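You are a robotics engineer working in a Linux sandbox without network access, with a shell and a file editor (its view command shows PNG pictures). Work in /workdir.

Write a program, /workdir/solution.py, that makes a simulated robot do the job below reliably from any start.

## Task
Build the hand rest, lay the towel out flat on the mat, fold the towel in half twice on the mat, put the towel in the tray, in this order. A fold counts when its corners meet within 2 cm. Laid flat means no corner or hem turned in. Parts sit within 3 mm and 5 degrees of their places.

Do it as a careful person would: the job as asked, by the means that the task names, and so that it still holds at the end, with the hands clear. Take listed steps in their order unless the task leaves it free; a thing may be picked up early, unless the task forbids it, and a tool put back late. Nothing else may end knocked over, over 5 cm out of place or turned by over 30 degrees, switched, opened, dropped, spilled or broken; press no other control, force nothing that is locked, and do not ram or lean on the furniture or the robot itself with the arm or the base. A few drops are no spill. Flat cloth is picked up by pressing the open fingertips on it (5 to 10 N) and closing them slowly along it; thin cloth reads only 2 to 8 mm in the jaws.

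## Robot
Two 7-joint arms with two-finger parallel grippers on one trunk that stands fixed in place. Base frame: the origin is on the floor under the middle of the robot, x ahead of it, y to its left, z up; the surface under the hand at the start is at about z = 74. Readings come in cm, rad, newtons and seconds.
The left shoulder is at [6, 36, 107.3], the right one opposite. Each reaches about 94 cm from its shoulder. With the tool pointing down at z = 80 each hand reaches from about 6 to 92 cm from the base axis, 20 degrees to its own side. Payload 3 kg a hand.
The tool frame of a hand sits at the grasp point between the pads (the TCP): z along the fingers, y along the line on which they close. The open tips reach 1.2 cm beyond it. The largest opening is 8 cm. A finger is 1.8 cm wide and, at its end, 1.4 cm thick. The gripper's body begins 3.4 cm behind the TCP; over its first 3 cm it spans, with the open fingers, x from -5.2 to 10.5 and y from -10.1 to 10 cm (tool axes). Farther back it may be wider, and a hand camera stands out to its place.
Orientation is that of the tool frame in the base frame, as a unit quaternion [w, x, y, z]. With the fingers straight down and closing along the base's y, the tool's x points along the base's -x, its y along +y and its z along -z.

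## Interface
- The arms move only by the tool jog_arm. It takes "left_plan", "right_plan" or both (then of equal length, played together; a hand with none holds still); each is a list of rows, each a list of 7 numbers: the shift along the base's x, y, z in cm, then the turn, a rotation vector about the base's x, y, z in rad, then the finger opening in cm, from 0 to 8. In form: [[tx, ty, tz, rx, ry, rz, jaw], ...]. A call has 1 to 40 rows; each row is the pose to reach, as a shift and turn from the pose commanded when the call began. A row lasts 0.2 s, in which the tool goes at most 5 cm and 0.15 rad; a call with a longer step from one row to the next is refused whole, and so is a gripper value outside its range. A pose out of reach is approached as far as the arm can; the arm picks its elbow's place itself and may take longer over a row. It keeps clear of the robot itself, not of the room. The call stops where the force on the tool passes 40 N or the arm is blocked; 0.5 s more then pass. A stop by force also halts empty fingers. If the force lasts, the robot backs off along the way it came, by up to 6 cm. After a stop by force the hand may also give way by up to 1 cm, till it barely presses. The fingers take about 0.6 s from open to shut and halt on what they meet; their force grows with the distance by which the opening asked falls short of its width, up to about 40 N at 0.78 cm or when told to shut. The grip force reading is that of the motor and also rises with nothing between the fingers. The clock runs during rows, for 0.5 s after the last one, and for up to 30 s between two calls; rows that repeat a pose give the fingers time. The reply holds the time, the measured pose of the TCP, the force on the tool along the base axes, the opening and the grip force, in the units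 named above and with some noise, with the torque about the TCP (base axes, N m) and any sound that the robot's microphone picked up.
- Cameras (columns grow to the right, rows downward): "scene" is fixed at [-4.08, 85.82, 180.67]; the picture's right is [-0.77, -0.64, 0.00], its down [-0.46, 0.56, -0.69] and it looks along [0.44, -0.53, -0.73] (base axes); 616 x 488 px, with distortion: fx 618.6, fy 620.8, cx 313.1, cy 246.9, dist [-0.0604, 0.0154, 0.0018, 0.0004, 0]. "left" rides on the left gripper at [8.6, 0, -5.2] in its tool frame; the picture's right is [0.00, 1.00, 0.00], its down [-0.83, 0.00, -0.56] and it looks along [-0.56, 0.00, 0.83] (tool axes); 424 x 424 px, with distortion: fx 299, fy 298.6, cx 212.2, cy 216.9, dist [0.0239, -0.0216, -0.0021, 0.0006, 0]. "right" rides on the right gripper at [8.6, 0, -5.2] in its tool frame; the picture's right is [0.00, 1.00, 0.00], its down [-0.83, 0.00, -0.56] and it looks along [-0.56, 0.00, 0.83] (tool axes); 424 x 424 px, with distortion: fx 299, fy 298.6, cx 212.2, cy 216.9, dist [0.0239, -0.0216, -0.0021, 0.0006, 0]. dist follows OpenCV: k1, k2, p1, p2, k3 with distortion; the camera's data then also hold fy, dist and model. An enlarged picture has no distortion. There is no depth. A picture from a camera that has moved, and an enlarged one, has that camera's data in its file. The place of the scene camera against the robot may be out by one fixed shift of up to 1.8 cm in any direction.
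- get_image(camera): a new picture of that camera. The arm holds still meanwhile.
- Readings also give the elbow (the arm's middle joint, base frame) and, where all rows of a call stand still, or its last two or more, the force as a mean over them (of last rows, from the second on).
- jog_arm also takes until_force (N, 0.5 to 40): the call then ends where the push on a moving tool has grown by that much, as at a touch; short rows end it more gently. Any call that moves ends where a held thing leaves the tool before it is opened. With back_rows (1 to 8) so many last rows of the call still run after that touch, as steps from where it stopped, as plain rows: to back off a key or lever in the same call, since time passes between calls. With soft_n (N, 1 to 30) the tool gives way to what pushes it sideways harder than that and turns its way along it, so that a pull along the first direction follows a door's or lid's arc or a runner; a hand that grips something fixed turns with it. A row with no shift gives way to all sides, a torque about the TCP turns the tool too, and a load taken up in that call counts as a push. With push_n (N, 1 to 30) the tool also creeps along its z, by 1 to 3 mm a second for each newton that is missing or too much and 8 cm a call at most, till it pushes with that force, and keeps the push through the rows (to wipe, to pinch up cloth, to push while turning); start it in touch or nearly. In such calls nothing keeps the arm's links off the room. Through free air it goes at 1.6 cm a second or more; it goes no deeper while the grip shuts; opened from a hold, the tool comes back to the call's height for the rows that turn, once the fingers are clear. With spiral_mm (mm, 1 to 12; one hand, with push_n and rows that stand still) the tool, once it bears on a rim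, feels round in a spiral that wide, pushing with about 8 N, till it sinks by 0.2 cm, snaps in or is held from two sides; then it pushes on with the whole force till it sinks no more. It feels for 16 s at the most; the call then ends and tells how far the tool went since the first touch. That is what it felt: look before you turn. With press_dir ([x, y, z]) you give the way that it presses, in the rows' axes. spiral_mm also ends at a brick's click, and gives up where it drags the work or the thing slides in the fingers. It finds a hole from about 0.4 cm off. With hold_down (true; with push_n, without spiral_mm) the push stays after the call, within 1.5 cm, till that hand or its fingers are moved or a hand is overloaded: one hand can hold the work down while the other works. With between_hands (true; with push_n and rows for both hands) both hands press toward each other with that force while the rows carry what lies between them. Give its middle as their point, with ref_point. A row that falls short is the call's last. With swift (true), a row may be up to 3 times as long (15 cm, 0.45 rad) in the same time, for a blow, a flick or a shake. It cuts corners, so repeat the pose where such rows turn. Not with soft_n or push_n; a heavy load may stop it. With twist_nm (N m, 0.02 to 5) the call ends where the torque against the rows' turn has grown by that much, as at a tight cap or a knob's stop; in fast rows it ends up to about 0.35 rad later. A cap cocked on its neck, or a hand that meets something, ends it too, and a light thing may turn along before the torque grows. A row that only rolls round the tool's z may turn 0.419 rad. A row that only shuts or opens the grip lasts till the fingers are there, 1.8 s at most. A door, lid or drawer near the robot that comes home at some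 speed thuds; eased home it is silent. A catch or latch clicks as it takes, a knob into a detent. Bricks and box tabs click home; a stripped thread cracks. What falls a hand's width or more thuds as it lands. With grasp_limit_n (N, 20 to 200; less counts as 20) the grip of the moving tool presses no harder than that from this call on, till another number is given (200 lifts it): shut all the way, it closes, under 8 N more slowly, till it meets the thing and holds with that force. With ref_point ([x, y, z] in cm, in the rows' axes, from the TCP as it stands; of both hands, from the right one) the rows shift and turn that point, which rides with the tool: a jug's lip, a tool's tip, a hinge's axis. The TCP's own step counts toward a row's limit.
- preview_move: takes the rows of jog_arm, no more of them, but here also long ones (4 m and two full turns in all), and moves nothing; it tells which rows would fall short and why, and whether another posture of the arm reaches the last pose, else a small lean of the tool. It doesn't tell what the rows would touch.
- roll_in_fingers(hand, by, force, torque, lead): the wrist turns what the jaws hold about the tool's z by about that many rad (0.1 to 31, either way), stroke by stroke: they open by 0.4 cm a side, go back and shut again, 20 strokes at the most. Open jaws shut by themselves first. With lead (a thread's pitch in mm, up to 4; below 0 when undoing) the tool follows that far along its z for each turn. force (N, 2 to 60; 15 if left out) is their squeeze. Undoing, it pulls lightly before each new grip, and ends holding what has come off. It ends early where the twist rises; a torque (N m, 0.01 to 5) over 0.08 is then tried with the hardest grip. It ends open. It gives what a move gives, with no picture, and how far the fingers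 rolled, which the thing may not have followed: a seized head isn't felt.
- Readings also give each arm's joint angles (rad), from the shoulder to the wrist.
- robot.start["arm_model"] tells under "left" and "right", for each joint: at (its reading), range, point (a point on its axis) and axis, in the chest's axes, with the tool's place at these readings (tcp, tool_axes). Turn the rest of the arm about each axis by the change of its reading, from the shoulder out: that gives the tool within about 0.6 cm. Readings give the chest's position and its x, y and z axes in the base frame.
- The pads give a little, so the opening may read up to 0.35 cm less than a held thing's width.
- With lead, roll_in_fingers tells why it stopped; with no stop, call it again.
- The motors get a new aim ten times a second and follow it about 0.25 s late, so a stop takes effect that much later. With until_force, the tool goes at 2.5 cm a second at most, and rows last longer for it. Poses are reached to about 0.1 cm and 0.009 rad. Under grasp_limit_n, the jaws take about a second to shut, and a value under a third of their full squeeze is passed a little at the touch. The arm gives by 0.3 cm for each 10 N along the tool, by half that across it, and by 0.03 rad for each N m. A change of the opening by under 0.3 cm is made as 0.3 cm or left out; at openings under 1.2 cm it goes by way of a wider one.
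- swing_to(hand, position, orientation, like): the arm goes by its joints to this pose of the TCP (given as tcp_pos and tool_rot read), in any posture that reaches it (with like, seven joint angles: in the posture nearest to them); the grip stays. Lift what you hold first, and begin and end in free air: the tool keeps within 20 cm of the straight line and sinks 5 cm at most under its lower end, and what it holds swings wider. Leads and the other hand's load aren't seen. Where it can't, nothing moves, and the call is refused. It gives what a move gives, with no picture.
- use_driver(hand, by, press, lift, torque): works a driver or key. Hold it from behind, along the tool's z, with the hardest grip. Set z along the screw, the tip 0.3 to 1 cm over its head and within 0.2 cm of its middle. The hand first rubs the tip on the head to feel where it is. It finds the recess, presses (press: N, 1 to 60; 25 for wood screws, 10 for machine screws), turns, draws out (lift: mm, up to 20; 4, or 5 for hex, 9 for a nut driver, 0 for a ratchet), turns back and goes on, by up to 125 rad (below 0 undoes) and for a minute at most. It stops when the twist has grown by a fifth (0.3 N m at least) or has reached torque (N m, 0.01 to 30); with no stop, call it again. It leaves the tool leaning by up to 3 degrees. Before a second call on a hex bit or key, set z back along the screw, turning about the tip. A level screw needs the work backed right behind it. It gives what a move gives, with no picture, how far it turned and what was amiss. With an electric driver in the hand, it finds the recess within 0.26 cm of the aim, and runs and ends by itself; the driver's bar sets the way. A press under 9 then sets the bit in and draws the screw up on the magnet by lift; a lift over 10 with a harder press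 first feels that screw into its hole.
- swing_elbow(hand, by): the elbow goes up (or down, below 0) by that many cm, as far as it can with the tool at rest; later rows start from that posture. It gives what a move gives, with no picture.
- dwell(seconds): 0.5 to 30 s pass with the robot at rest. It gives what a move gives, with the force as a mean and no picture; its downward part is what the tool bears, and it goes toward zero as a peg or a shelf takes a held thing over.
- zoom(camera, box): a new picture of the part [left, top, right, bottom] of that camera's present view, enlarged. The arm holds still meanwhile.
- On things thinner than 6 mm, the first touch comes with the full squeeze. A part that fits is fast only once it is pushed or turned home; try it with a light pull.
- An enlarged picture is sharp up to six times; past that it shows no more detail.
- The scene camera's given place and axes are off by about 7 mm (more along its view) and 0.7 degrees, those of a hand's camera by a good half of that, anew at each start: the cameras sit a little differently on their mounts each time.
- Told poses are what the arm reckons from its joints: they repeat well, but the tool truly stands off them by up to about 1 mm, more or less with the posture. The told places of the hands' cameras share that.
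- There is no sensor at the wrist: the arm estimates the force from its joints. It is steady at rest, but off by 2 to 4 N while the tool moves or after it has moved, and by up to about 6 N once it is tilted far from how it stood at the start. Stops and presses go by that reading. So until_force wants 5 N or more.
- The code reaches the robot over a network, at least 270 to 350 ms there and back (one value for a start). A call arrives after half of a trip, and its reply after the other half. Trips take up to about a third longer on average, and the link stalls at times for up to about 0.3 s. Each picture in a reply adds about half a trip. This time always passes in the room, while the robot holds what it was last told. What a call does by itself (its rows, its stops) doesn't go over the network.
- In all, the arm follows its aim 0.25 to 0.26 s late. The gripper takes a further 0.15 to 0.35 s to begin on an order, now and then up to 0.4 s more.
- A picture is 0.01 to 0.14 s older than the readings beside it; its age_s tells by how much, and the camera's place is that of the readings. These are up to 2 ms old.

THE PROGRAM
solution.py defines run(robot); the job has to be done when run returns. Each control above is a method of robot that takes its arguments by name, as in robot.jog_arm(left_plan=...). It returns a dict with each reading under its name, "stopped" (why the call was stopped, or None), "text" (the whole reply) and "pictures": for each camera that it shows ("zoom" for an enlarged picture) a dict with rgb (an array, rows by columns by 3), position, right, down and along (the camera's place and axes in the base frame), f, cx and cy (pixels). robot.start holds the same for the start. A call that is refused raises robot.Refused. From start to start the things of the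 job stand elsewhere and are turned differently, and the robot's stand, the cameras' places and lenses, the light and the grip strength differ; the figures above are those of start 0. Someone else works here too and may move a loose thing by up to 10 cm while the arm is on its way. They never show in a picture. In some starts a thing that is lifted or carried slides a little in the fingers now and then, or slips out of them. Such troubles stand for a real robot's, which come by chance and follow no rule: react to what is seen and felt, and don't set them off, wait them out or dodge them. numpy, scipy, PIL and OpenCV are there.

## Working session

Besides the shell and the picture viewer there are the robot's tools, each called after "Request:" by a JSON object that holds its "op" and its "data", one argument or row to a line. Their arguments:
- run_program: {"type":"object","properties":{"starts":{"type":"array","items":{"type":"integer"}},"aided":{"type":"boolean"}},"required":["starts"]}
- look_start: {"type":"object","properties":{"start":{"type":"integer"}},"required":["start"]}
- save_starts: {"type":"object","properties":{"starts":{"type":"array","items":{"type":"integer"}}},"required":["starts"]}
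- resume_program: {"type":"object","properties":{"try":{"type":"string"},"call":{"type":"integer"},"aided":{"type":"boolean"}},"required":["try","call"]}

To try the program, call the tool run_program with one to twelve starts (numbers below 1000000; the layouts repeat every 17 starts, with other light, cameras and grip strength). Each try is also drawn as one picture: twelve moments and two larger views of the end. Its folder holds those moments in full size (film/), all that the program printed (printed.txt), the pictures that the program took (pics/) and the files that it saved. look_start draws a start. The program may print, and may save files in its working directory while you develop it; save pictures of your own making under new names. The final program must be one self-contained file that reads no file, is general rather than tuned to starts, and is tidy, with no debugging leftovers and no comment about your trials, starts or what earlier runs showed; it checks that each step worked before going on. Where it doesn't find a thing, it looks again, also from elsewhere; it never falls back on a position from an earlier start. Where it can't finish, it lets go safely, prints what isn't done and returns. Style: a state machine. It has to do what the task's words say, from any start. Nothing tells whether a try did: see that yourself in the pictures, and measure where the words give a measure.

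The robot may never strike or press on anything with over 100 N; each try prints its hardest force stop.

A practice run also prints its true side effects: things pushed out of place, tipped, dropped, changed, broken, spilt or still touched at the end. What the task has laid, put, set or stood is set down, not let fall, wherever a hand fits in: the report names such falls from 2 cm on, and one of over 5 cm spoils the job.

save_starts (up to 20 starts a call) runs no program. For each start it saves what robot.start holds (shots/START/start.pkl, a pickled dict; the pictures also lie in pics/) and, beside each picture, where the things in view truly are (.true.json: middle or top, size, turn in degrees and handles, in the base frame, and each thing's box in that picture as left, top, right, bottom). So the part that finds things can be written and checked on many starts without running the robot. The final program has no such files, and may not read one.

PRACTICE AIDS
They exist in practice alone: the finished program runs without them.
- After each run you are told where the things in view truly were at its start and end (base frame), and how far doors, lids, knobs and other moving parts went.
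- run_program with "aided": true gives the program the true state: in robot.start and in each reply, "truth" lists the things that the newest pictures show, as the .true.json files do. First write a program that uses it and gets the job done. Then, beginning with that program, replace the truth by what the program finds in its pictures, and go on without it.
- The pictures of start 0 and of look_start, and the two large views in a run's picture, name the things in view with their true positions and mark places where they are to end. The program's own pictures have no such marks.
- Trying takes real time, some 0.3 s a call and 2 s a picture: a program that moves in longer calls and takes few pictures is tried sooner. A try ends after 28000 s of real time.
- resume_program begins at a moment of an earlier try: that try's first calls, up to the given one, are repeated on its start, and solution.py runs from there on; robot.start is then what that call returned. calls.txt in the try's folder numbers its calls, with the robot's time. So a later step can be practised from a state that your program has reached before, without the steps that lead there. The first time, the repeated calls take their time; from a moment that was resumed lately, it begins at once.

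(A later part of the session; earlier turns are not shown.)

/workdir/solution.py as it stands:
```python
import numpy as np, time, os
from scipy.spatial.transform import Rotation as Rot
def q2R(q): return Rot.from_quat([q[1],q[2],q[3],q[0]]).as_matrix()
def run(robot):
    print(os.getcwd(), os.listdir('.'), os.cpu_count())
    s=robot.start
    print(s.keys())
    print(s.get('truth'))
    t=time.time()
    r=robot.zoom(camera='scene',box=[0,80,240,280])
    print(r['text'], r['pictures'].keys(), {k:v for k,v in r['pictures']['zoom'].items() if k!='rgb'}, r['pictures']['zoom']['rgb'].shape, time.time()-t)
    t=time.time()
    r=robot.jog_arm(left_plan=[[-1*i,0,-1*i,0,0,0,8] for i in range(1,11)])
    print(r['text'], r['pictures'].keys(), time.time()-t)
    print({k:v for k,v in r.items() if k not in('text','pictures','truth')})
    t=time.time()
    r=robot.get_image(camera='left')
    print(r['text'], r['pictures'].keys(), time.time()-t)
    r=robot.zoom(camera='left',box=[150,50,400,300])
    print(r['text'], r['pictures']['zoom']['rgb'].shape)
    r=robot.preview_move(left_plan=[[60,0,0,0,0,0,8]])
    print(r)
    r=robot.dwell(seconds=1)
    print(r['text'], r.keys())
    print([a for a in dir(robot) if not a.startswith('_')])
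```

Request:
{"op": "run_program", "data": {
  "starts": [10],
  "aided": true
}}

```text
start 10: the program ran to its end; ended at 7 s after 6 calls; force stops 0; side effects: none; picture: runs/002_start10/film.png
truly, at the start (base frame, cm): hand rest foot middle [67.4, 39.6, 75.4], turned -73.0 degrees; hand rest leg middle [41.8, 46.3, 77.1], turned 5.0 degrees; hand rest leg middle [38.9, 28.4, 77.1], turned -50.0 degrees; hand rest cradle middle [48.0, 38.9, 75.3], turned -91.0 degrees; hand rest cushion middle [55.8, 40.1, 75.5], turned -97.0 degrees; towel middle [74.1, -24.8, 76.0], its own corners [[63.8, -29.9, 75.4], [73.2, -22.5, 74.3], [68.9, -19.1, 74.5], [77.4, -32.3, 77.0]], 27% lying open; mat top [53.5, 7.4, 74.2], turned 90.0 degrees; tray top [48.2, -23.5, 74.4], turned -89.0 degrees; tray middle [48.2, -23.5, 75.1], turned -89.0 degrees
truly, at the end (base frame, cm): hand rest foot middle [67.4, 39.6, 75.4], turned -73.0 degrees; hand rest leg middle [41.8, 46.3, 77.1], turned 5.0 degrees; hand rest leg middle [38.9, 28.4, 77.1], turned -50.0 degrees; hand rest cradle middle [48.0, 38.9, 75.3], turned -91.0 degrees; hand rest cushion middle [55.8, 40.1, 75.5], turned -97.0 degrees; towel middle [74.1, -24.8, 76.0], its own corners [[63.8, -29.9, 75.4], [73.2, -22.5, 74.3], [68.9, -19.1, 74.5], [77.4, -32.3, 77.0]], 27% lying open; mat top [53.5, 7.4, 74.2], turned 90.0 degrees; tray top [48.2, -23.5, 74.4], turned -89.0 degrees; tray middle [48.2, -23.5, 75.1], turned -89.0 degrees
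hand rest foot', 'centre': [67.4, 39.6, 75.4], 'size': [20.0, 7.5, 2.8], 'yaw': -73.0, 'tilt': 0, 'foot_top_z': [74.0, 76.8]}, {'name': 'hand rest leg', 'centre': [41.8, 46.3, 77.1], 'size': [2.7, 2.6, 6.2], 'yaw': 5.0, 'tilt': 0, 'foot_top_z': [74.0, 80.2]}, {'name': 'hand rest leg', 'centre': [38.9, 28.4, 77.1], 'size': [2.7, 2.6, 6.2], 'yaw': -50.0, 'tilt': 0, 'foot_top_z': [74.0, 80.2]}, {'name': 'hand rest cradle', 'centre': [48.0, 38.9, 75.3], 'size': [20.0, 5.6, 2.6], 'yaw': -91.0, 'tilt': 0, 'foot_top_z': [74.0, 76.6]}, {'name': 'hand rest cushion', 'centre': [55.8, 40.1, 75.5], 'size': [18.6, 4.4, 3.0], 'yaw': -97.0, 'tilt': 0, 'foot_top_z': [74.0, 77.0]}, {'name': 'towel', 'centre': [74.1, -24.8, 76.0], 'corners': [[63.8, -29.9, 75.4], [75.9, -34.9, 75.0], [83.0, -23.0, 76.4], [71.4, -14.0, 75.4]], 'top_z': 79.7, 'own_corners': [[63.8, -29.9, 75.4], [73.2, -22.5, 74.3], [68.9, -19.1, 74.5], [77.4, -32.3, 77.0]], 'lies_open': 0.27}, {'name': 'mat', 'top': [53.5, 7.4, 74.2], 'size': [35.0, 36.0], 'yaw': 90.0}, {'name': 'tray', 'top': [48.2, -23.5, 74.4], 'size': [19.9, 19.9], 'yaw': -89.0}, {'name': 'tray', 'centre': [48.2, -23.5, 75.1], 'size': [20.5, 20.5, 2.2], 'yaw': -89.0, 'tilt': 0, 'foot_top_z': [74.0, 76.2]}], 'pictures': {}}
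time_s: 6.6
left_tcp_pos: [34.91, 29.51, 97.92]
left_tool_rot: [0.0, 0.001, 1.0, 0.0]
left_wrist_force: [1.3, -1.1, -0.8]
left_mean force: [1.28, -1.04, -0.99]
left_ft_torque: [0.29, 0.21, 0.02]
left_gripper_width: 7.99
left_grip_force: 0.1
left_joint angles: [0.166, -0.698, 0.065, 2.96, 0.054, 0.88, 0.18]
left_elbow: [-7.91, 37.79, 136.81]
right_tcp_pos: [48.3, -4.57, 101.94]
right_tool_rot: [0.0, 0.0, 1.0, 0.0]
right_wrist_force: [-0.4, 0.3, -0.6]
right_mean force: [-0.42, 0.26, -0.6]
right_ft_torque: [-0.12, -0.03, -0.06]
right_gripper_width: 7.99
right_grip_force: 0.0
right_joint angles: [0.546, -0.003, 0.093, 2.213, 0.0, 0.932, 0.639]
right_elbow: [12.5, -31.1, 138.9]
chest position: [0.02, 0.01, 107.3]
chest axes: [[1.0, 0.0, 0.0], [0.0, 1.0, 0.0], [0.0, 0.0, 1.0]] dict_keys(['stopped', 'text', 'time_s', 'left_tcp_pos', 'left_tool_rot', 'left_wrist_force', 'left_mean force', 'left_ft_torque', 'left_gripper_width', 'left_grip_force', 'left_joint angles', 'left_elbow', 'right_tcp_pos', 'right_tool_rot', 'right_wrist_force', 'right_mean force', 'right_ft_torque', 'right_gripper_width', 'right_grip_force', 'right_joint angles', 'right_elbow', 'chest position', 'chest axes', 'truth', 'pictures'])
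['Refused', 'start']
```

```bash
cd /workdir; ls -R runs; cat runs/002_start10/calls.txt; cut -c1-600 runs/002_start10/printed.txt | grep -v "^left_\|^right_\|^chest"
```

```text
runs:
002_start10

runs/002_start10:
calls.txt
film
film.png
pics
printed.txt
solution.py

runs/002_start10/film:
00_0s.png
01_0s.png
02_0s.png
03_7s.png
04_7s.png
05_7s.png
06_7s.png
07_7s.png
08_7s.png
09_7s.png
10_7s.png
11_7s.png

runs/002_start10/pics:
000_left.json
000_left.png
000_right.json
000_right.png
000_scene.json
000_scene.png
001_zoom.json
001_zoom.png
003_left.json
003_left.png
004_zoom.json
004_zoom.png
1 0.2 s zoom
2 3.3 s jog_arm
3 3.7 s get_image
4 4.2 s zoom
5 4.7 s preview_move
6 6.6 s dwell
/workdir/runs/002_start10 ['.link', 'solution.py', 'printed.txt', 'pics'] 2
dict_keys(['stopped', 'text', 'time_s', 'left_tcp_pos', 'left_tool_rot', 'left_wrist_force', 'left_ft_torque', 'left_gripper_width', 'left_grip_force', 'left_joint angles', 'left_elbow', 'right_tcp_pos', 'right_tool_rot', 'right_wrist_force', 'right_ft_torque', 'right_gripper_width', 'right_grip_force', 'right_joint angles', 'right_elbow', 'chest position', 'chest axes', 'truth', 'pictures', 'arm_model'])
[{'name': 'hand rest foot', 'centre': [67.4, 39.6, 75.4], 'size': [20.0, 7.5, 2.8], 'yaw': -73.0, 'tilt': 0, 'foot_top_z': [74.0, 76.8]}, {'name': 'hand rest leg', 'centre': [41.8, 46.3, 77.1], 'size': [2.7, 2.6, 6.2], 'yaw': 5.0, 'tilt': 0, 'foot_top_z': [74.0, 80.2]}, {'name': 'hand rest leg', 'centre': [38.9, 28.4, 77.1], 'size': [2.7, 2.6, 6.2], 'yaw': -50.0, 'tilt': 0, 'foot_top_z': [74.0, 80.2]}, {'name': 'hand rest cradle', 'centre': [48.0, 38.9, 75.3], 'size': [20.0, 5.6, 2.6], 'yaw': -91.0, 'tilt': 0, 'foot_top_z': [74.0, 76.6]}, {'name': 'hand rest cushion', 'centre': [55.8, 40.1, 75
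2.39 times; it has an f, cx and cy of its own dict_keys(['zoom']) {'position': array([  1.61,  78.87, 139.85]), 'right': array([-0.8137, -0.5813,  0.    ]), 'down': array([-0.333 ,  0.4661, -0.8197]), 'along': array([ 0.4764, -0.667 , -0.5729]), 'f': 1328.0, 'cx': 774.1, 'cy': 408.2, 'age_s': 0.097} (488, 616, 3) 0.6929571628570557
time_s: 3.3
left joints allow a turn about the tool's z of: [4.712, -2.618]
{'stopped': None, 'time_s': 3.3, 'left_tcp_pos': [34.91, 29.49, 97.92], 'left_tool_rot': [0.0, 0.001, 1.0, 0.0], 'left_wrist_force': [1.4, -0.9, -0.9], 'left_ft_torque': [0.28, 0.2, 0.02], 'left_gripper_width': 7.99, 'left_grip_force': 0.1, 'left_joint angles': [0.166, -0.7, 0.066, 2.962, 0.054, 0.878, 0.18], 'left_elbow': [-7.91, 37.79, 136.81], 'right_tcp_pos': [48.3, -4.57, 101.93], 'right_tool_rot': [0.0, 0.0, 1.0, 0.0], 'right_wrist_force': [-0.3, 0.3, -0.6], 'right_ft_torque': [-0.11, -0.03, -0.06], 'right_gripper_width': 7.99, 'right_grip_force': 0.1, 'right_joint angles': [0.546, -0.00
taken dict_keys(['left']) 0.5857975482940674
1.70 times; it has an f, cx and cy of its own (424, 424, 3)
{'stopped': None, 'text': 'left hand would fall short: row 1 (row 1: the arm is stretched; short by 9.3 cm and 0.0 rad; no clear posture reaches the last pose from here)', 'left hand would fall short': 'row 1 (row 1: the arm is stretched; short by 9.3 cm and 0.0 rad; no clear posture reaches the last pose from here)', 'truth': [{'name': 'hand rest foot', 'centre': [67.4, 39.6, 75.4], 'size': [20.0, 7.5, 2.8], 'yaw': -73.0, 'tilt': 0, 'foot_top_z': [74.0, 76.8]}, {'name': 'hand rest leg', 'centre': [41.8, 46.3, 77.1], 'size': [2.7, 2.6, 6.2], 'yaw': 5.0, 'tilt': 0, 'foot_top_z': [74.0, 80.2]}, 
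time_s: 6.6
['Refused', 'start']
```

View /workdir/runs/002_start10/pics/001_zoom.png

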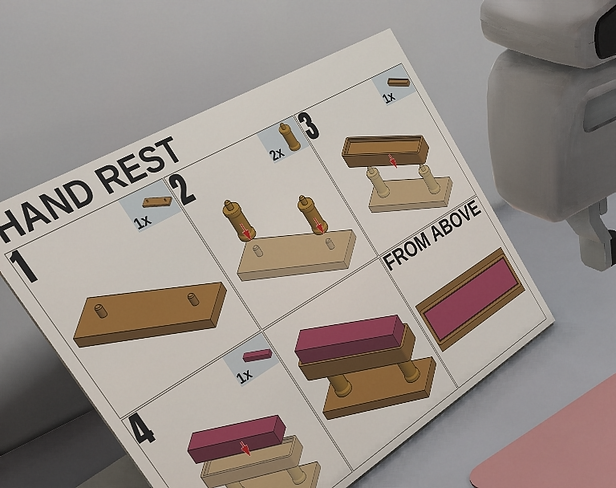

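View /workdir/runs/002_start10/film.png

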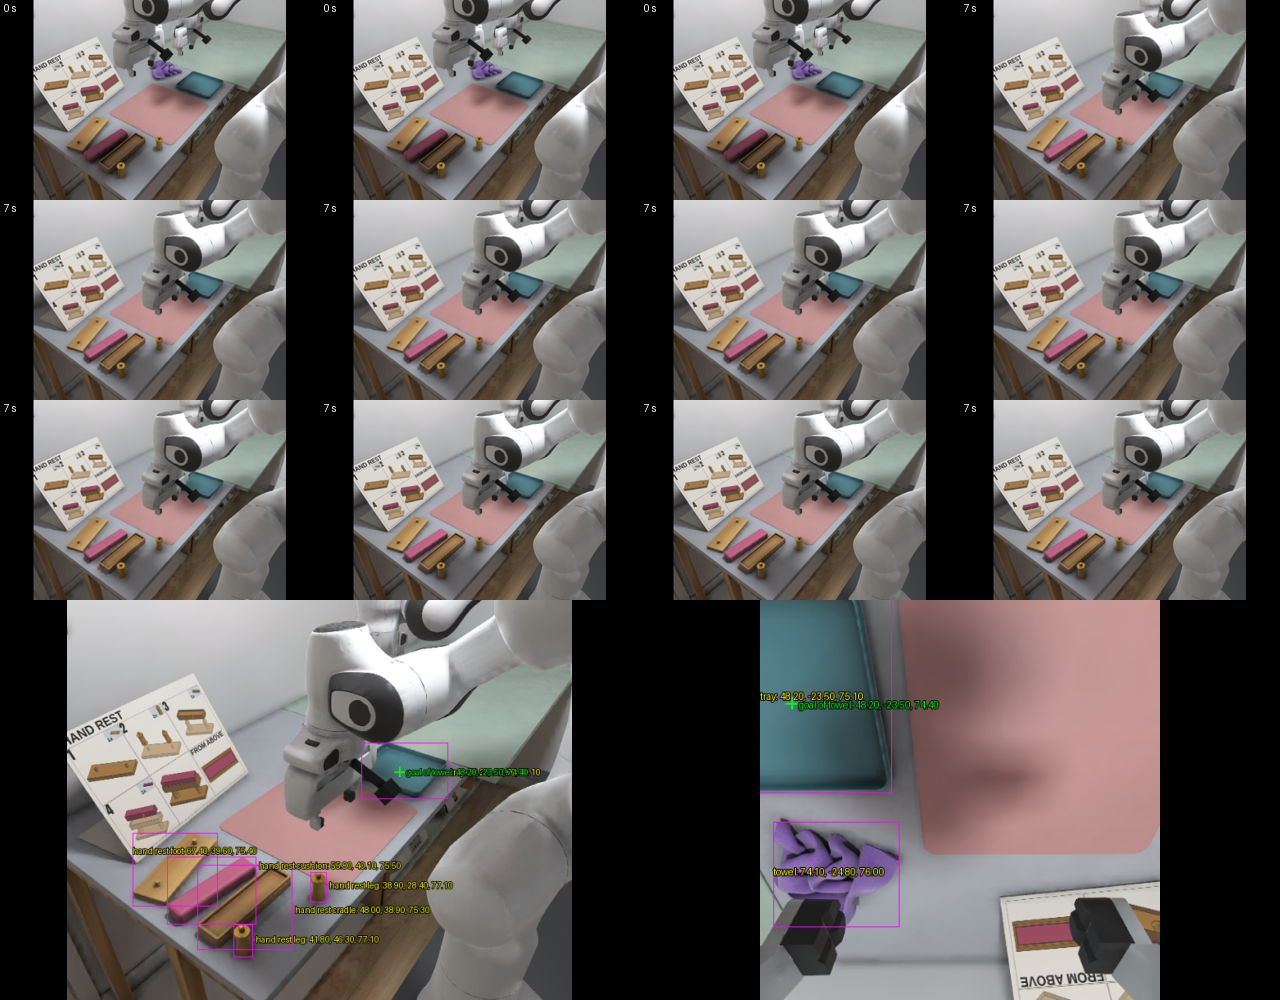

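```bash
mkdir -p /workdir/src /workdir/exp; cd /workdir; cat > src/a_base.py <<'EOF'
import math

import cv2
import numpy as np
from scipy import ndimage, optimize
from scipy.spatial.transform import Rotation

HANDS = ("left", "right")
UP = np.array([0.0, 0.0, 1.0])


# ---------------------------------------------------------------- geometry

def vec(*parts):
    """Joins numbers and sequences into one float vector."""
    return np.concatenate([np.atleast_1d(np.asarray(p, float)) for p in parts])


def unit(v):
    v = np.asarray(v, float)
    return v / max(np.linalg.norm(v), 1e-9)


def dist(a, b):
    return float(np.linalg.norm(np.asarray(a, float) - np.asarray(b, float)))


def heading(angle):
    return np.array([math.cos(angle), math.sin(angle)])


def bearing(v):
    return math.atan2(v[1], v[0])


def across(v):
    """The plane vector turned a quarter turn to the left."""
    return np.array([-v[1], v[0]])


def wrap(angle, period=2 * math.pi):
    return (angle + period / 2) % period - period / 2


def turn(rotvec):
    return Rotation.from_rotvec(rotvec).as_matrix()


def rotvec(matrix):
    return Rotation.from_matrix(matrix).as_rotvec()


def tool_rot(yaw=0.0, pitch=0.0, roll=0.0):
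    """Fingers down, closing across the direction yaw. Pitch swings the tips along yaw, roll to its left."""
    down = np.diag([-1.0, 1.0, -1.0])
    return turn([0, 0, yaw]) @ turn([0, -pitch, 0]) @ turn([roll, 0, 0]) @ down


class View:
    """A picture without distortion, and the camera that took it."""

    def __init__(self, picture):
        self.rgb = np.ascontiguousarray(picture["rgb"])
        self.pos = np.array(picture["position"], float)
        axes = np.array([picture["right"], picture["down"], picture["along"]], float).T
        self.rot = Rotation.from_matrix(axes).as_matrix()
        self.f = np.array([picture["f"], picture.get("fy", picture["f"])], float)
        self.c = np.array([picture["cx"], picture["cy"]], float)
        if picture.get("dist") is not None:
            k = np.array([[self.f[0], 0, self.c[0]], [0, self.f[1], self.c[1]], [0, 0, 1]])
            maps = cv2.initUndistortRectifyMap(k, np.array(picture["dist"], float), None, k,
                                               self.rgb.shape[1::-1], cv2.CV_32FC1)
            self.rgb = cv2.remap(self.rgb, *maps, cv2.INTER_CUBIC, borderMode=cv2.BORDER_REPLICATE)

    def project(self, points):
        local = (np.asarray(points, float) - self.pos) @ self.rot
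        return local[..., :2] / np.maximum(local[..., 2:], 1e-3) * self.f + self.c

    def rays(self, pixels):
        flat = (np.asarray(pixels, float) - self.c) / self.f
        return np.concatenate([flat, np.ones_like(flat[..., :1])], -1) @ self.rot.T

    def on_plane(self, pixels, z):
        rays = self.rays(pixels)
        return self.pos + rays * (z - self.pos[2]) / np.minimum(rays[..., 2:], -1e-3)
EOF
cat > exp/rig0.py <<'EOF'
import time, pickle
class Rig:
    def __init__(self, robot):
        self.robot=robot; self.r=dict(robot.start)
        self.jaw={h:min(8.0,round(self.r[h+'_gripper_width']+0.01,1)) for h in HANDS}
        self.t0=time.time(); self.truth=robot.start.get('truth')
    def take(self,r):
        self.r.update(r)
        if r.get('truth'): self.truth=r['truth']
        return r
    def pos(self,h): return np.array(self.r[h+'_tcp_pos'])
    def rot(self,h):
        q=self.r[h+'_tool_rot']; return Rotation.from_quat([q[1],q[2],q[3],q[0]]).as_matrix()
    def width(self,h): return self.r[h+'_gripper_width']
    def force(self,h): return np.array(self.r[h+'_wrist_force'])
    def path(self,ways,step=4.0,spin=0.13,**kw):
        """ways: {hand:[(pos,rot,jaw),...]} equal length"""
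        hs=list(ways); n=len(ways[hs[0]])
        cur={h:(self.pos(h),self.rot(h),self.jaw[h]) for h in hs}
        base=dict(cur); seq={h:[] for h in hs}
        steps=step if hasattr(step,'__len__') else [step]*n
        for i in range(n):
            nxt={}
            m=1
            for h in hs:
                p,R,j=ways[h][i]
                nxt[h]=(cur[h][0] if p is None else np.array(p,float),cur[h][1] if R is None else R,cur[h][2] if j is None else j)
                m=max(m,math.ceil(dist(nxt[h][0],cur[h][0])/steps[i]),math.ceil(np.linalg.norm(rotvec(nxt[h][1]@cur[h][1].T))/spin))
            for h in hs:
                rv=rotvec(nxt[h][1]@cur[h][1].T)
                for k in range(1,m+1):
                    t=k/m
                    seq[h].append((cur[h][0]+(nxt[h][0]-cur[h][0])*t,turn(rv*t)@cur[h][1],cur[h][2]+(nxt[h][2]-cur[h][2])*t))
            cur=nxt
        N=len(seq[hs[0]])
        for a in range(0,N,40):
            plans={h+'_plan':[[*map(float,p-base[h][0]),*map(float,rotvec(R@base[h][1].T)),float(j)] for p,R,j in seq[h][a:a+40]] for h in hs}
            r=self.take(self.robot.jog_arm(**plans,**kw))
            for h in hs:
                base[h]=seq[h][a:a+40][-1]; self.jaw[h]=base[h][2]
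            if r['stopped']:
                print('STOP',r['stopped']); break
        return r
    def go(self,h,p=None,R=None,j=None,**kw): return self.path({h:[(p,R,j)]},**kw)
    def rows(self,h,rows,**kw):
        r=self.take(self.robot.jog_arm(**{h+'_plan':[[float(v) for v in x] for x in rows]},**kw)); self.jaw[h]=float(rows[-1][6]); return r
    def grip(self,h,j,**kw): return self.rows(h,[[0]*6+[j]],**kw)
    def look(self,c): return View(self.take(self.robot.get_image(camera=c))['pictures'][c])
    def zoom(self,c,box): return View(self.take(self.robot.zoom(camera=c,box=[int(b) for b in box]))['pictures']['zoom'])
    def show(self,tag,hs=HANDS):
        print(f"[{tag}] t={self.r['time_s']} real={time.time()-self.t0:.0f}",*[f"{h[0]}: {self.r[h+'_tcp_pos']} F{self.r[h+'_wrist_force']} w{self.width(h)} g{self.r[h+'_grip_force']}" for h in hs],self.r.get('stopped'),flush=True)
    def thing(self,name): return [t for t in self.truth if t['name'].endswith(name)]
def cam_pose(eye,yaw=0.0,tilt=0.0):
    R=tool_rot(yaw,tilt-0.597)
    return np.array(eye,float)-R@np.array([8.6,0,-5.2]),R
EOF
cat > exp/e1.py <<'EOF'
def run(robot):
    g=Rig(robot)
    T={n:g.thing(n) for n in ['foot','leg','cradle','cushion','towel','mat']}
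    tw=np.array(T['towel'][0]['centre'])
    g.path({'left':[(*cam_pose([52,38,118]),8)],'right':[(*cam_pose([tw[0]-8,tw[1],108],0,0.25),8)]}); g.show('a')
    g.look('left'); v=g.look('right')
    u=v.project(tw); g.zoom('right',[u[0]-110,u[1]-110,u[0]+110,u[1]+110]); g.zoom('right',[u[0]-50,u[1]-50,u[0]+50,u[1]+50])
    for n,eye,tilt in [('leg',[-1,-22,12],1.0),('foot',[-18,-10,16],0.8),('cradle',[-4,0,28],0.0),('cushion',[0,-25,14],1.0)]:
        c=np.array(T[n][1 if n=='leg' else 0]['centre']); e=c+eye
        g.go('left',*cam_pose(e,bearing(-np.array(eye)) if tilt else 0,tilt),8); g.show(n)
        v=g.look('left'); u=v.project(c); s=50 if n=='leg' else 130
        g.zoom('left',[u[0]-s,u[1]-s,u[0]+s,u[1]+s])
        g.go('left',g.pos('left')+[0,0,10])
    g.show('end')
EOF
cat > mk.sh <<'EOF'
#!/bin/bash
cd /workdir; cat "$@" > solution.py; python3 -m py_compile solution.py
EOF
chmod +x mk.sh; ./mk.sh src/a_base.py exp/rig0.py exp/e1.py
cat > mont.py <<'EOF'
import sys,glob
from PIL import Image, ImageDraw
out=sys.argv[1]; cols=int(sys.argv[2]); size=int(sys.argv[3]); fs=sys.argv[4:]
rows=(len(fs)+cols-1)//cols
ims=[Image.open(f).convert('RGB') for f in fs]
ims=[im.resize((size,int(im.height*size/im.width)),Image.LANCZOS) for im in ims]
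H=max(im.height for im in ims)
W=Image.new('RGB',(cols*size,rows*H))
for i,(f,im) in enumerate(zip(fs,ims)):
    ImageDraw.Draw(im).text((3,3),f.split('/')[-1][:-4] if len(set(x.split('/')[-1] for x in fs))==len(fs) else f.split('/')[1]+'/'+f.split('/')[-1][:-4],fill=(255,255,0))
    W.paste(im,((i%cols)*size,(i//cols)*H))
W.save(out)
EOF
```

```text
(no output)
```

Request:
{"op": "run_program", "data": {
  "starts": [10],
  "aided": true
}}

```text
start 10: the program ran to its end; ended at 29 s after 21 calls; force stops 0; side effects: none; picture: runs/003_start10/film.png
truly, at the start (base frame, cm): hand rest foot middle [67.4, 39.6, 75.4], turned -73.0 degrees; hand rest leg middle [41.8, 46.3, 77.1], turned 5.0 degrees; hand rest leg middle [38.9, 28.4, 77.1], turned -50.0 degrees; hand rest cradle middle [48.0, 38.9, 75.3], turned -91.0 degrees; hand rest cushion middle [55.8, 40.1, 75.5], turned -97.0 degrees; towel middle [74.1, -24.8, 76.0], its own corners [[63.8, -29.9, 75.4], [73.2, -22.5, 74.3], [68.9, -19.1, 74.5], [77.4, -32.3, 77.0]], 27% lying open; mat top [53.5, 7.4, 74.2], turned 90.0 degrees; tray top [48.2, -23.5, 74.4], turned -89.0 degrees; tray middle [48.2, -23.5, 75.1], turned -89.0 degrees
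truly, at the end (base frame, cm): hand rest foot middle [67.4, 39.6, 75.4], turned -73.0 degrees; hand rest leg middle [41.8, 46.3, 77.1], turned 5.0 degrees; hand rest leg middle [38.9, 28.4, 77.1], turned -50.0 degrees; hand rest cradle middle [48.0, 38.9, 75.3], turned -91.0 degrees; hand rest cushion middle [55.8, 40.1, 75.5], turned -97.0 degrees; towel middle [74.1, -24.8, 76.0], its own corners [[63.8, -29.9, 75.4], [73.2, -22.5, 74.3], [68.9, -19.1, 74.5], [77.4, -32.3, 77.0]], 27% lying open; mat top [53.5, 7.4, 74.2], turned 90.0 degrees; tray top [48.2, -23.5, 74.4], turned -89.0 degrees; tray middle [48.2, -23.5, 75.1], turned -89.0 degrees; hand rest leaflet middle [88.2, 24.9, 87.3], turned -81.0 degrees
[a] t=2.5 real=1 l: [56.19, 37.98, 108.81] F[1.1, 0.0, -2.5] w7.99 g0.1 r: [72.35, -24.88, 100.08] F[-0.1, -0.7, -1.4] w7.99 g0.0 None
[leg] t=10.1 real=6 l: [38.35, 16.33, 87.68] F[1.5, 0.5, 0.4] w7.99 g0.1 r: [72.35, -24.78, 100.14] F[0.1, -0.6, -0.8] w7.99 g0.2 None
[foot] t=15.1 real=9 l: [57.66, 34.11, 88.1] F[0.7, -0.2, -0.3] w7.99 g0.0 r: [72.34, -24.79, 100.18] F[0.2, -0.5, -0.4] w7.99 g0.1 None
[cradle] t=20.1 real=13 l: [48.26, 38.97, 94.23] F[1.1, -0.1, -1.5] w7.99 g0.0 r: [72.37, -24.75, 100.16] F[0.3, -0.1, -0.7] w7.99 g0.0 None
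[cushion] t=26.6 real=17 l: [55.82, 25.05, 88.03] F[1.2, 0.3, -0.2] w7.99 g0.0 r: [72.35, -24.79, 100.15] F[1.2, -1.0, 0.1] w7.99 g0.1 None
[end] t=29.2 real=19 l: [55.81, 25.0, 98.11] F[1.0, -0.6, -0.3] w7.99 g0.0 r: [72.35, -24.79, 100.14] F[1.0, -1.0, 0.2] w7.99 g0.1 None
```

```bash
cd /workdir; python3 mont.py tmp/a.png 4 424 runs/003_start10/pics/0[0-9][1-9]*.png runs/003_start10/pics/0[1-9]0*.png
```

```text
Traceback (most recent call last):
  File "/workdir/mont.py", line 5, in <module>
    ims=[Image.open(f).convert('RGB') for f in fs]
         ~~~~~~~~~~^^^
FileNotFoundError: [Errno 2] No such file or directory: 'runs/003_start10/pics/0[1-9]0*.png'
```

View /workdir/tmp/a.png

```text
The path /workdir/tmp/a.png does not exist. Please provide a valid path.
```

```bash
cd /workdir; python3 mont.py tmp/a.png 4 424 $(ls runs/003_start10/pics/*.png | grep -v /000)
```

```text
(no output)
```

View /workdir/tmp/a.png

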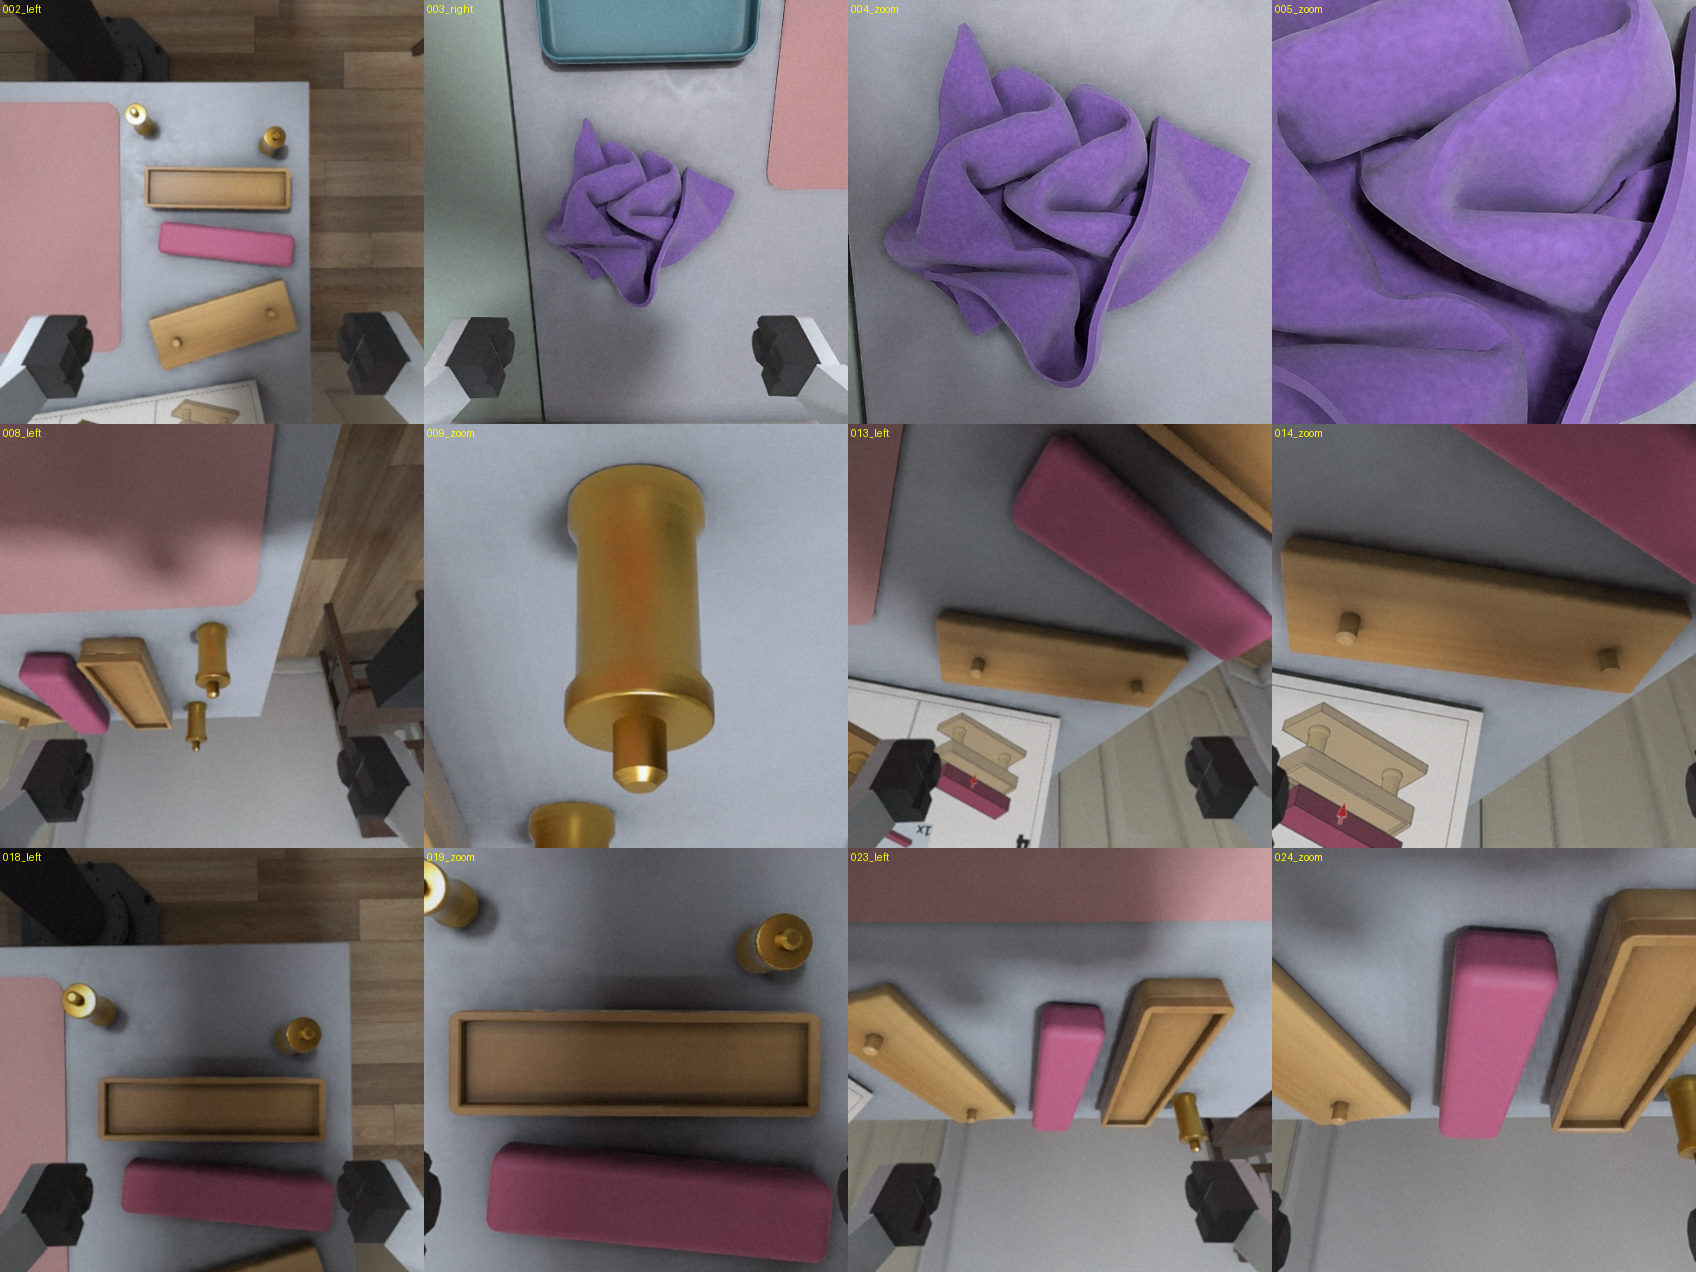

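```bash
cd /workdir; cat >> exp/rig0.py <<'EOF'
def tow(g,tag):
    t=g.thing('towel')
    if t: t=t[0]; print('   towel',tag,t['centre'],t['own_corners'],'top',t['top_z'],'open',t['lies_open'])
def pinch(g,h,xy,yaw=0,jaw=4,z0=74.2,force=7,R=None,n=10):
    R=tool_rot(yaw) if R is None else R
    g.path({h:[(vec(xy,max(z0+10,0)),R,jaw),(vec(xy,z0+3.0),R,jaw)]}); g.show('above',[h])
    g.rows(h,[[0,0,-0.4*i,0,0,0,jaw] for i in range(1,9)],until_force=6); g.show('touch',[h])
    g.rows(h,[[0,0,0,0,0,0,jaw]]*3+[[0,0,0,0,0,0,jaw*(1-i/n)] for i in range(1,n+1)]+[[0]*7]*3,push_n=force); g.show('shut',[h])
EOF
cat > exp/e2.py <<'EOF'
def run(robot):
    g=Rig(robot)
    tw=np.array(g.thing('towel')[0]['centre']); m=np.array(g.thing('mat')[0]['top'])
    pinch(g,'right',tw[:2]+[-3,0],jaw=6,z0=76)
    g.go('right',g.pos('right')+[0,0,25]); g.show('lift',['right'])
    H=vec(m[0],m[1]-5,122)
    g.path({'right':[(H,None,None)],'left':[(*cam_pose([m[0]-5,m[1]+40,104],-math.pi/2,1.45),8)]}); g.show('hang')
    g.look('left'); g.look('scene'); tow(g,'hang')
    for k in range(3):
        g.go('right',None,tool_rot(-0.8+k*0.8+ (0.8 if k>0 else 0))); g.look('left'); tow(g,'hang')
    g.go('right',None,tool_rot(0))
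    g.go('left',*cam_pose([m[0],m[1]+20,125],0,0))
    low=min(c[2] for c in g.thing('towel')[0]['own_corners']); L=122-low
    g.path({'right':[(vec(m[0],m[1]+15,74+L+1),None,None),(vec(m[0],m[1]+13,74+L-2),None,None),(vec(m[0],m[1]+13-L,78),None,None),(vec(m[0],m[1]+8-L,78),None,None)],
        'left':[(*cam_pose([m[0],m[1]+40,125],0,0),8)]+[(None,None,None)]*2+[(None,None,None)]},step=2.5); g.show('laid')
    g.go('left',*cam_pose([m[0],m[1]+5,115],0,0)); g.look('left'); g.look('scene'); tow(g,'laid')
EOF
./mk.sh src/a_base.py exp/rig0.py exp/e2.py
```

```text
(no output)
```

Request:
{"op": "run_program", "data": {
  "starts": [10],
  "aided": true
}}

```text
start 10: the program ran to its end; ended at 47 s after 19 calls; force stops 0; side effects: manicure towel is still touched; picture: runs/004_start10/film.png
truly, at the start (base frame, cm): hand rest foot middle [67.4, 39.6, 75.4], turned -73.0 degrees; hand rest leg middle [41.8, 46.3, 77.1], turned 5.0 degrees; hand rest leg middle [38.9, 28.4, 77.1], turned -50.0 degrees; hand rest cradle middle [48.0, 38.9, 75.3], turned -91.0 degrees; hand rest cushion middle [55.8, 40.1, 75.5], turned -97.0 degrees; towel middle [74.1, -24.8, 76.0], its own corners [[63.8, -29.9, 75.4], [73.2, -22.5, 74.3], [68.9, -19.1, 74.5], [77.4, -32.3, 77.0]], 27% lying open; mat top [53.5, 7.4, 74.2], turned 90.0 degrees; tray top [48.2, -23.5, 74.4], turned -89.0 degrees; tray middle [48.2, -23.5, 75.1], turned -89.0 degrees
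truly, at the end (base frame, cm): hand rest foot middle [67.4, 39.6, 75.4], turned -73.0 degrees; hand rest leg middle [41.8, 46.3, 77.1], turned 5.0 degrees; hand rest leg middle [38.9, 28.4, 77.1], turned -50.0 degrees; hand rest cradle middle [48.0, 38.9, 75.3], turned -91.0 degrees; hand rest cushion middle [55.8, 40.1, 75.5], turned -97.0 degrees; towel middle [54.6, 0.2, 76.3], its own corners [[46.5, -0.7, 75.5], [53.9, -5.3, 75.0], [51.7, 2.3, 75.0], [55.4, 15.2, 74.5]], 29% lying open; mat top [53.5, 7.4, 74.2], turned 90.0 degrees; tray top [48.2, -23.5, 74.4], turned -89.0 degrees; tray middle [48.2, -23.5, 75.1], turned -89.0 degrees; hand rest leaflet middle [88.2, 24.9, 87.3], turned -81.0 degrees
[above] t=3.1 real=2 r: [71.09, -24.77, 78.96] F[0.3, -0.4, -0.6] w5.99 g0.0 None
[touch] t=5.7 real=6 r: [71.17, -24.74, 76.65] F[-1.5, -0.2, 2.0] w5.99 g0.2 stopped in row 8 (right hand): the force on the tool changed by as much as was asked; the commanded pose now lies on the row's line, as far along as the tool got
[shut] t=11.0 real=16 r: [71.18, -24.83, 76.31] F[-0.4, -0.6, 7.1] w1.66 g29.5 None
[lift] t=13.4 real=22 r: [71.02, -24.8, 100.84] F[1.5, -0.9, -1.9] w1.63 g28.0 None
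[hang] t=17.1 real=32 l: [48.43, 37.83, 107.08] F[-0.5, -0.2, -1.9] w7.99 g0.1 r: [53.52, 2.42, 122.04] F[0.2, -0.5, 0.2] w1.63 g28.4 None
   towel hang [55.3, 2.3, 116.6] [[48.0, -2.2, 117.4], [55.1, 1.9, 119.2], [52.6, 3.7, 117.2], [57.2, -4.7, 102.2]] top 124.3 open 0.15
   towel hang [54.5, 0.9, 116.5] [[47.0, 1.6, 116.6], [54.0, 1.0, 119.2], [53.6, 4.5, 117.2], [50.3, -6.0, 102.4]] top 124.5 open 0.17
   towel hang [54.7, 3.2, 116.4] [[51.5, -3.6, 114.6], [54.5, 2.2, 119.2], [51.9, 2.6, 116.7], [61.3, -0.4, 101.7]] top 124.5 open 0.17
   towel hang [53.8, 3.6, 116.3] [[56.5, -3.7, 114.7], [54.3, 2.5, 119.1], [51.9, 1.3, 116.4], [60.9, 5.2, 101.7]] top 124.4 open 0.17
[laid] t=42.5 real=96 l: [57.75, 47.32, 115.89] F[1.1, -0.5, -2.1] w7.99 g0.0 r: [53.52, -5.15, 77.99] F[-0.1, 0.6, 1.3] w1.15 g30.1 None
   towel laid [54.6, 0.2, 76.3] [[46.5, -0.7, 75.5], [53.9, -5.3, 75.0], [51.7, 2.3, 75.0], [55.4, 15.2, 74.5]] top 80.2 open 0.29
```

```bash
cd /workdir; cat > m.sh <<'EOF'
#!/bin/bash
# m.sh run cols size [grep]
cd /workdir; d=$(ls -d runs/$1_* | head -1); python3 mont.py tmp/a.png $2 $3 $(ls $d/pics/*.png | grep -v /000_ | grep -E "${4:-.}")
EOF
chmod +x m.sh; ./m.sh 004 4 380
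```

```text
(no output)
```

View /workdir/tmp/a.png

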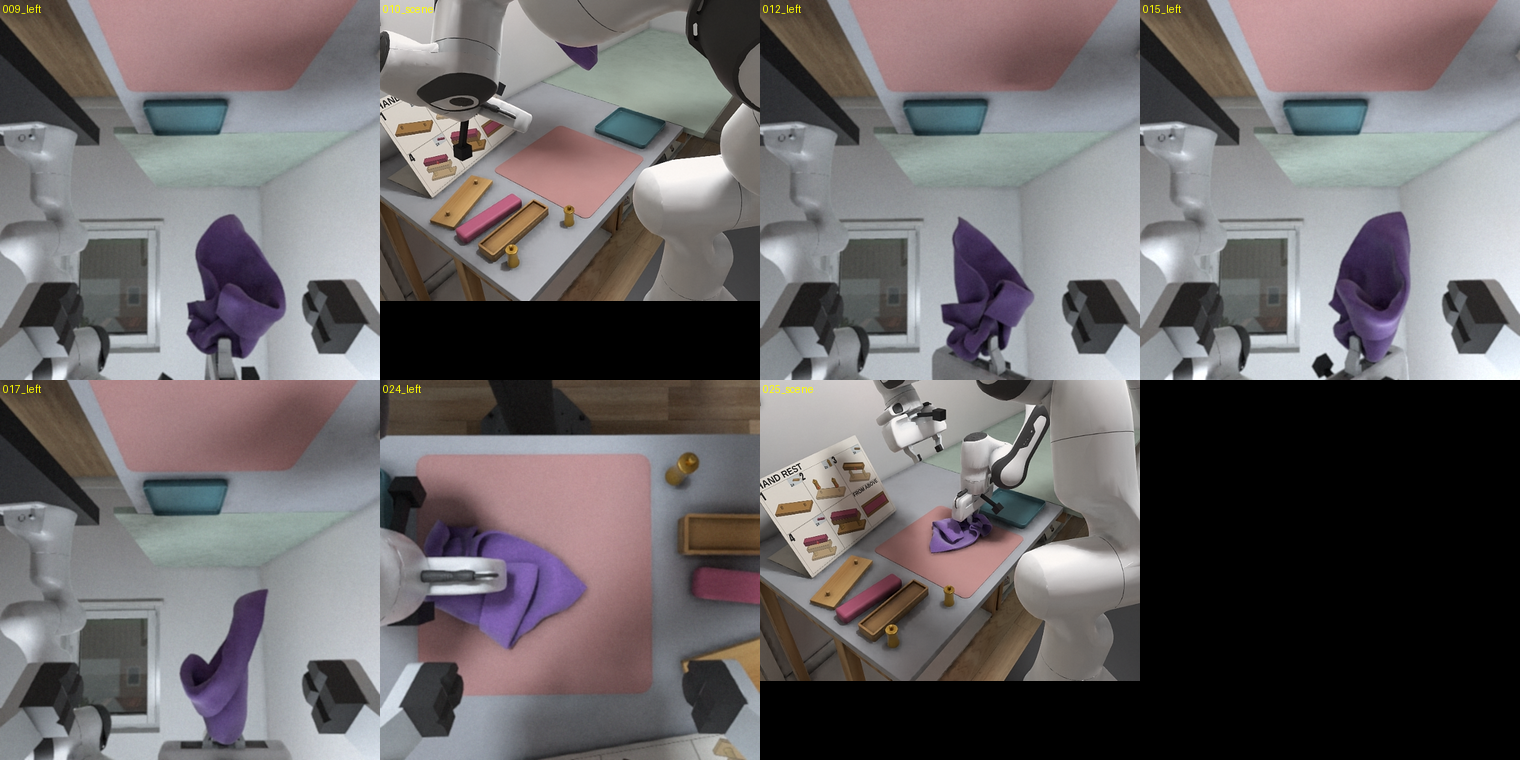

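```bash
cd /workdir; sed -i "s/self.jaw={h:min(8.0,round(self.r\[h+'_gripper_width'\]+0.01,1)) for h in HANDS}/self.jaw={h:(0.0 if self.r[h+'_grip_force']>5 else min(8.0,round(self.r[h+'_gripper_width']+0.01,1))) for h in HANDS}/" exp/rig0.py; tail -3 runs/004_start10/calls.txt; cat > exp/e3.py <<'EOF'
def run(robot):
    g=Rig(robot)
    m=np.array([53.5,7.4,74.2])
    g.grip('right',6); g.go('right',g.pos('right')+[0,0,12]); g.go('right',*cam_pose([m[0]-5,m[1]-38,104],math.pi/2,1.45),8)
    g.look('left'); tow(g,'released')
    t=g.thing('towel')[0]; c=np.array(t['own_corners'][3]); d=unit((np.array(t['centre'])-c)[:2])
    pinch(g,'left',c[:2]+d*2.5,yaw=bearing(d)+0.0,jaw=4)
    v=g.look('left')
    g.go('left',g.pos('left')+[0,0,6]); g.look('left'); tow(g,'lift')
    g.go('left',vec(m[0],m[1]+5,122),tool_rot(0)); g.show('hang')
    g.look('right'); g.look('scene'); tow(g,'hang')
    for k in range(3):
        g.go('left',None,tool_rot(-0.8+k*0.8+ (0.8 if k>0 else 0))); g.look('right'); tow(g,'hang')
    g.go('left',None,tool_rot(0))
    low=min(c[2] for c in g.thing('towel')[0]['own_corners']); L=122-low
    g.path({'left':[(vec(m[0],m[1]-20,74+L+1),None,None),(vec(m[0],m[1]-18,74+L-2),None,None),(vec(m[0],m[1]-18+L*0.8,84),None,None)],
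        'right':[(*cam_pose([m[0]-5,m[1]-50,125],0,0),8)]+[(None,None,None)]*2},step=2.5); g.show('laid')
    g.go('right',*cam_pose([m[0],m[1]-8,115],0,0)); g.look('right'); g.look('scene'); tow(g,'laid')
EOF
./mk.sh src/a_base.py exp/rig0.py exp/e3.py
```

```text
17 45.4 s jog_arm
18 45.8 s get_image
19 46.3 s get_image
```

Request:
{"op": "resume_program", "data": {
  "try": "004_start10",
  "call": 19,
  "aided": true
}}

```text
start 10: the program ran to its end; ended at 99 s after 24 calls; force stops 0; side effects: none; picture: runs/005_start10/film.png
truly, at the start (base frame, cm): hand rest foot middle [67.4, 39.6, 75.4], turned -73.0 degrees; hand rest leg middle [41.8, 46.3, 77.1], turned 5.0 degrees; hand rest leg middle [38.9, 28.4, 77.1], turned -50.0 degrees; hand rest cradle middle [48.0, 38.9, 75.3], turned -91.0 degrees; hand rest cushion middle [55.8, 40.1, 75.5], turned -97.0 degrees; towel middle [74.1, -24.8, 76.0], its own corners [[63.8, -29.9, 75.4], [73.2, -22.5, 74.3], [68.9, -19.1, 74.5], [77.4, -32.3, 77.0]], 27% lying open; mat top [53.5, 7.4, 74.2], turned 90.0 degrees; tray top [48.2, -23.5, 74.4], turned -89.0 degrees; tray middle [48.2, -23.5, 75.1], turned -89.0 degrees
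truly, at the end (base frame, cm): hand rest foot middle [67.4, 39.6, 75.4], turned -73.0 degrees; hand rest leg middle [41.8, 46.3, 77.1], turned 5.0 degrees; hand rest leg middle [38.9, 28.4, 77.1], turned -50.0 degrees; hand rest cradle middle [48.0, 38.9, 75.3], turned -91.0 degrees; hand rest cushion middle [55.8, 40.1, 75.5], turned -97.0 degrees; towel middle [54.7, 0.0, 75.9], its own corners [[46.1, -0.7, 75.1], [54.1, -5.4, 74.9], [51.6, 2.4, 75.0], [55.3, 15.5, 74.5]], 32% lying open; mat top [53.5, 7.4, 74.2], turned 90.0 degrees; tray top [48.2, -23.5, 74.4], turned -89.0 degrees; hand rest leaflet middle [88.2, 24.9, 87.3], turned -81.0 degrees; tray middle [48.2, -23.5, 75.1], turned -89.0 degrees
   towel released [54.7, -0.1, 76.0] [[46.4, -0.6, 75.1], [54.1, -5.4, 74.9], [51.7, 2.5, 75.0], [55.4, 15.2, 74.5]] top 79.8 open 0.33
[above] t=58.3 real=10 l: [55.3, 12.68, 77.28] F[0.7, 1.7, -0.9] w4.0 g0.1 None
[touch] t=60.3 real=13 l: [55.34, 12.75, 75.81] F[0.2, 0.4, 1.0] w4.0 g0.1 stopped in row 6 (left hand): the force on the tool changed by as much as was asked; the commanded pose now lies on the row's line, as far along as the tool got
[shut] t=65.4 real=20 l: [55.44, 12.66, 75.83] F[0.9, 0.8, 2.4] w0.3 g0.0 stopped in row 12 (left hand): the held thing left the tool; the commanded pose is now the measured one
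   towel lift [54.7, 0.0, 75.9] [[46.1, -0.7, 75.1], [54.1, -5.4, 74.9], [51.6, 2.4, 75.0], [55.3, 15.5, 74.5]] top 79.7 open 0.32
[hang] t=71.3 real=25 l: [53.49, 12.39, 121.98] F[0.2, 0.6, -1.2] w0.0 g24.4 r: [48.52, -21.04, 107.12] F[0.8, -2.1, 0.7] w7.88 g0.0 None
   towel hang [54.7, 0.0, 75.9] [[46.1, -0.7, 75.1], [54.1, -5.4, 74.9], [51.6, 2.4, 75.0], [55.3, 15.5, 74.5]] top 79.7 open 0.32
   towel hang [54.7, 0.0, 75.9] [[46.1, -0.7, 75.1], [54.1, -5.4, 74.9], [51.6, 2.4, 75.0], [55.3, 15.5, 74.5]] top 79.7 open 0.32
   towel hang [54.7, 0.0, 75.9] [[46.1, -0.7, 75.1], [54.1, -5.4, 74.9], [51.6, 2.4, 75.0], [55.3, 15.5, 74.5]] top 79.7 open 0.32
   towel hang [54.7, 0.0, 75.9] [[46.1, -0.7, 75.1], [54.1, -5.4, 74.9], [51.6, 2.4, 75.0], [55.3, 15.5, 74.5]] top 79.7 open 0.32
[laid] t=94.5 real=37 l: [53.52, 27.38, 84.01] F[0.8, -0.8, -0.4] w0.0 g24.1 r: [52.6, -42.61, 115.82] F[1.0, -0.3, -1.0] w7.88 g0.1 None
   towel laid [54.7, 0.0, 75.9] [[46.1, -0.7, 75.1], [54.1, -5.4, 74.9], [51.6, 2.4, 75.0], [55.3, 15.5, 74.5]] top 79.7 open 0.32
```

```bash
cd /workdir; ls runs/005_start10/pics | head -40;  python3 mont.py tmp/a.png 3 424 $(ls runs/005_start10/pics/*left.png | tail -3)
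```

```text
026_scene.json
026_scene.png
031_left.json
031_left.png
037_left.json
037_left.png
039_left.json
039_left.png
042_right.json
042_right.png
043_scene.json
043_scene.png
045_right.json
045_right.png
048_right.json
048_right.png
050_right.json
050_right.png
056_right.json
056_right.png
057_scene.json
057_scene.png
```

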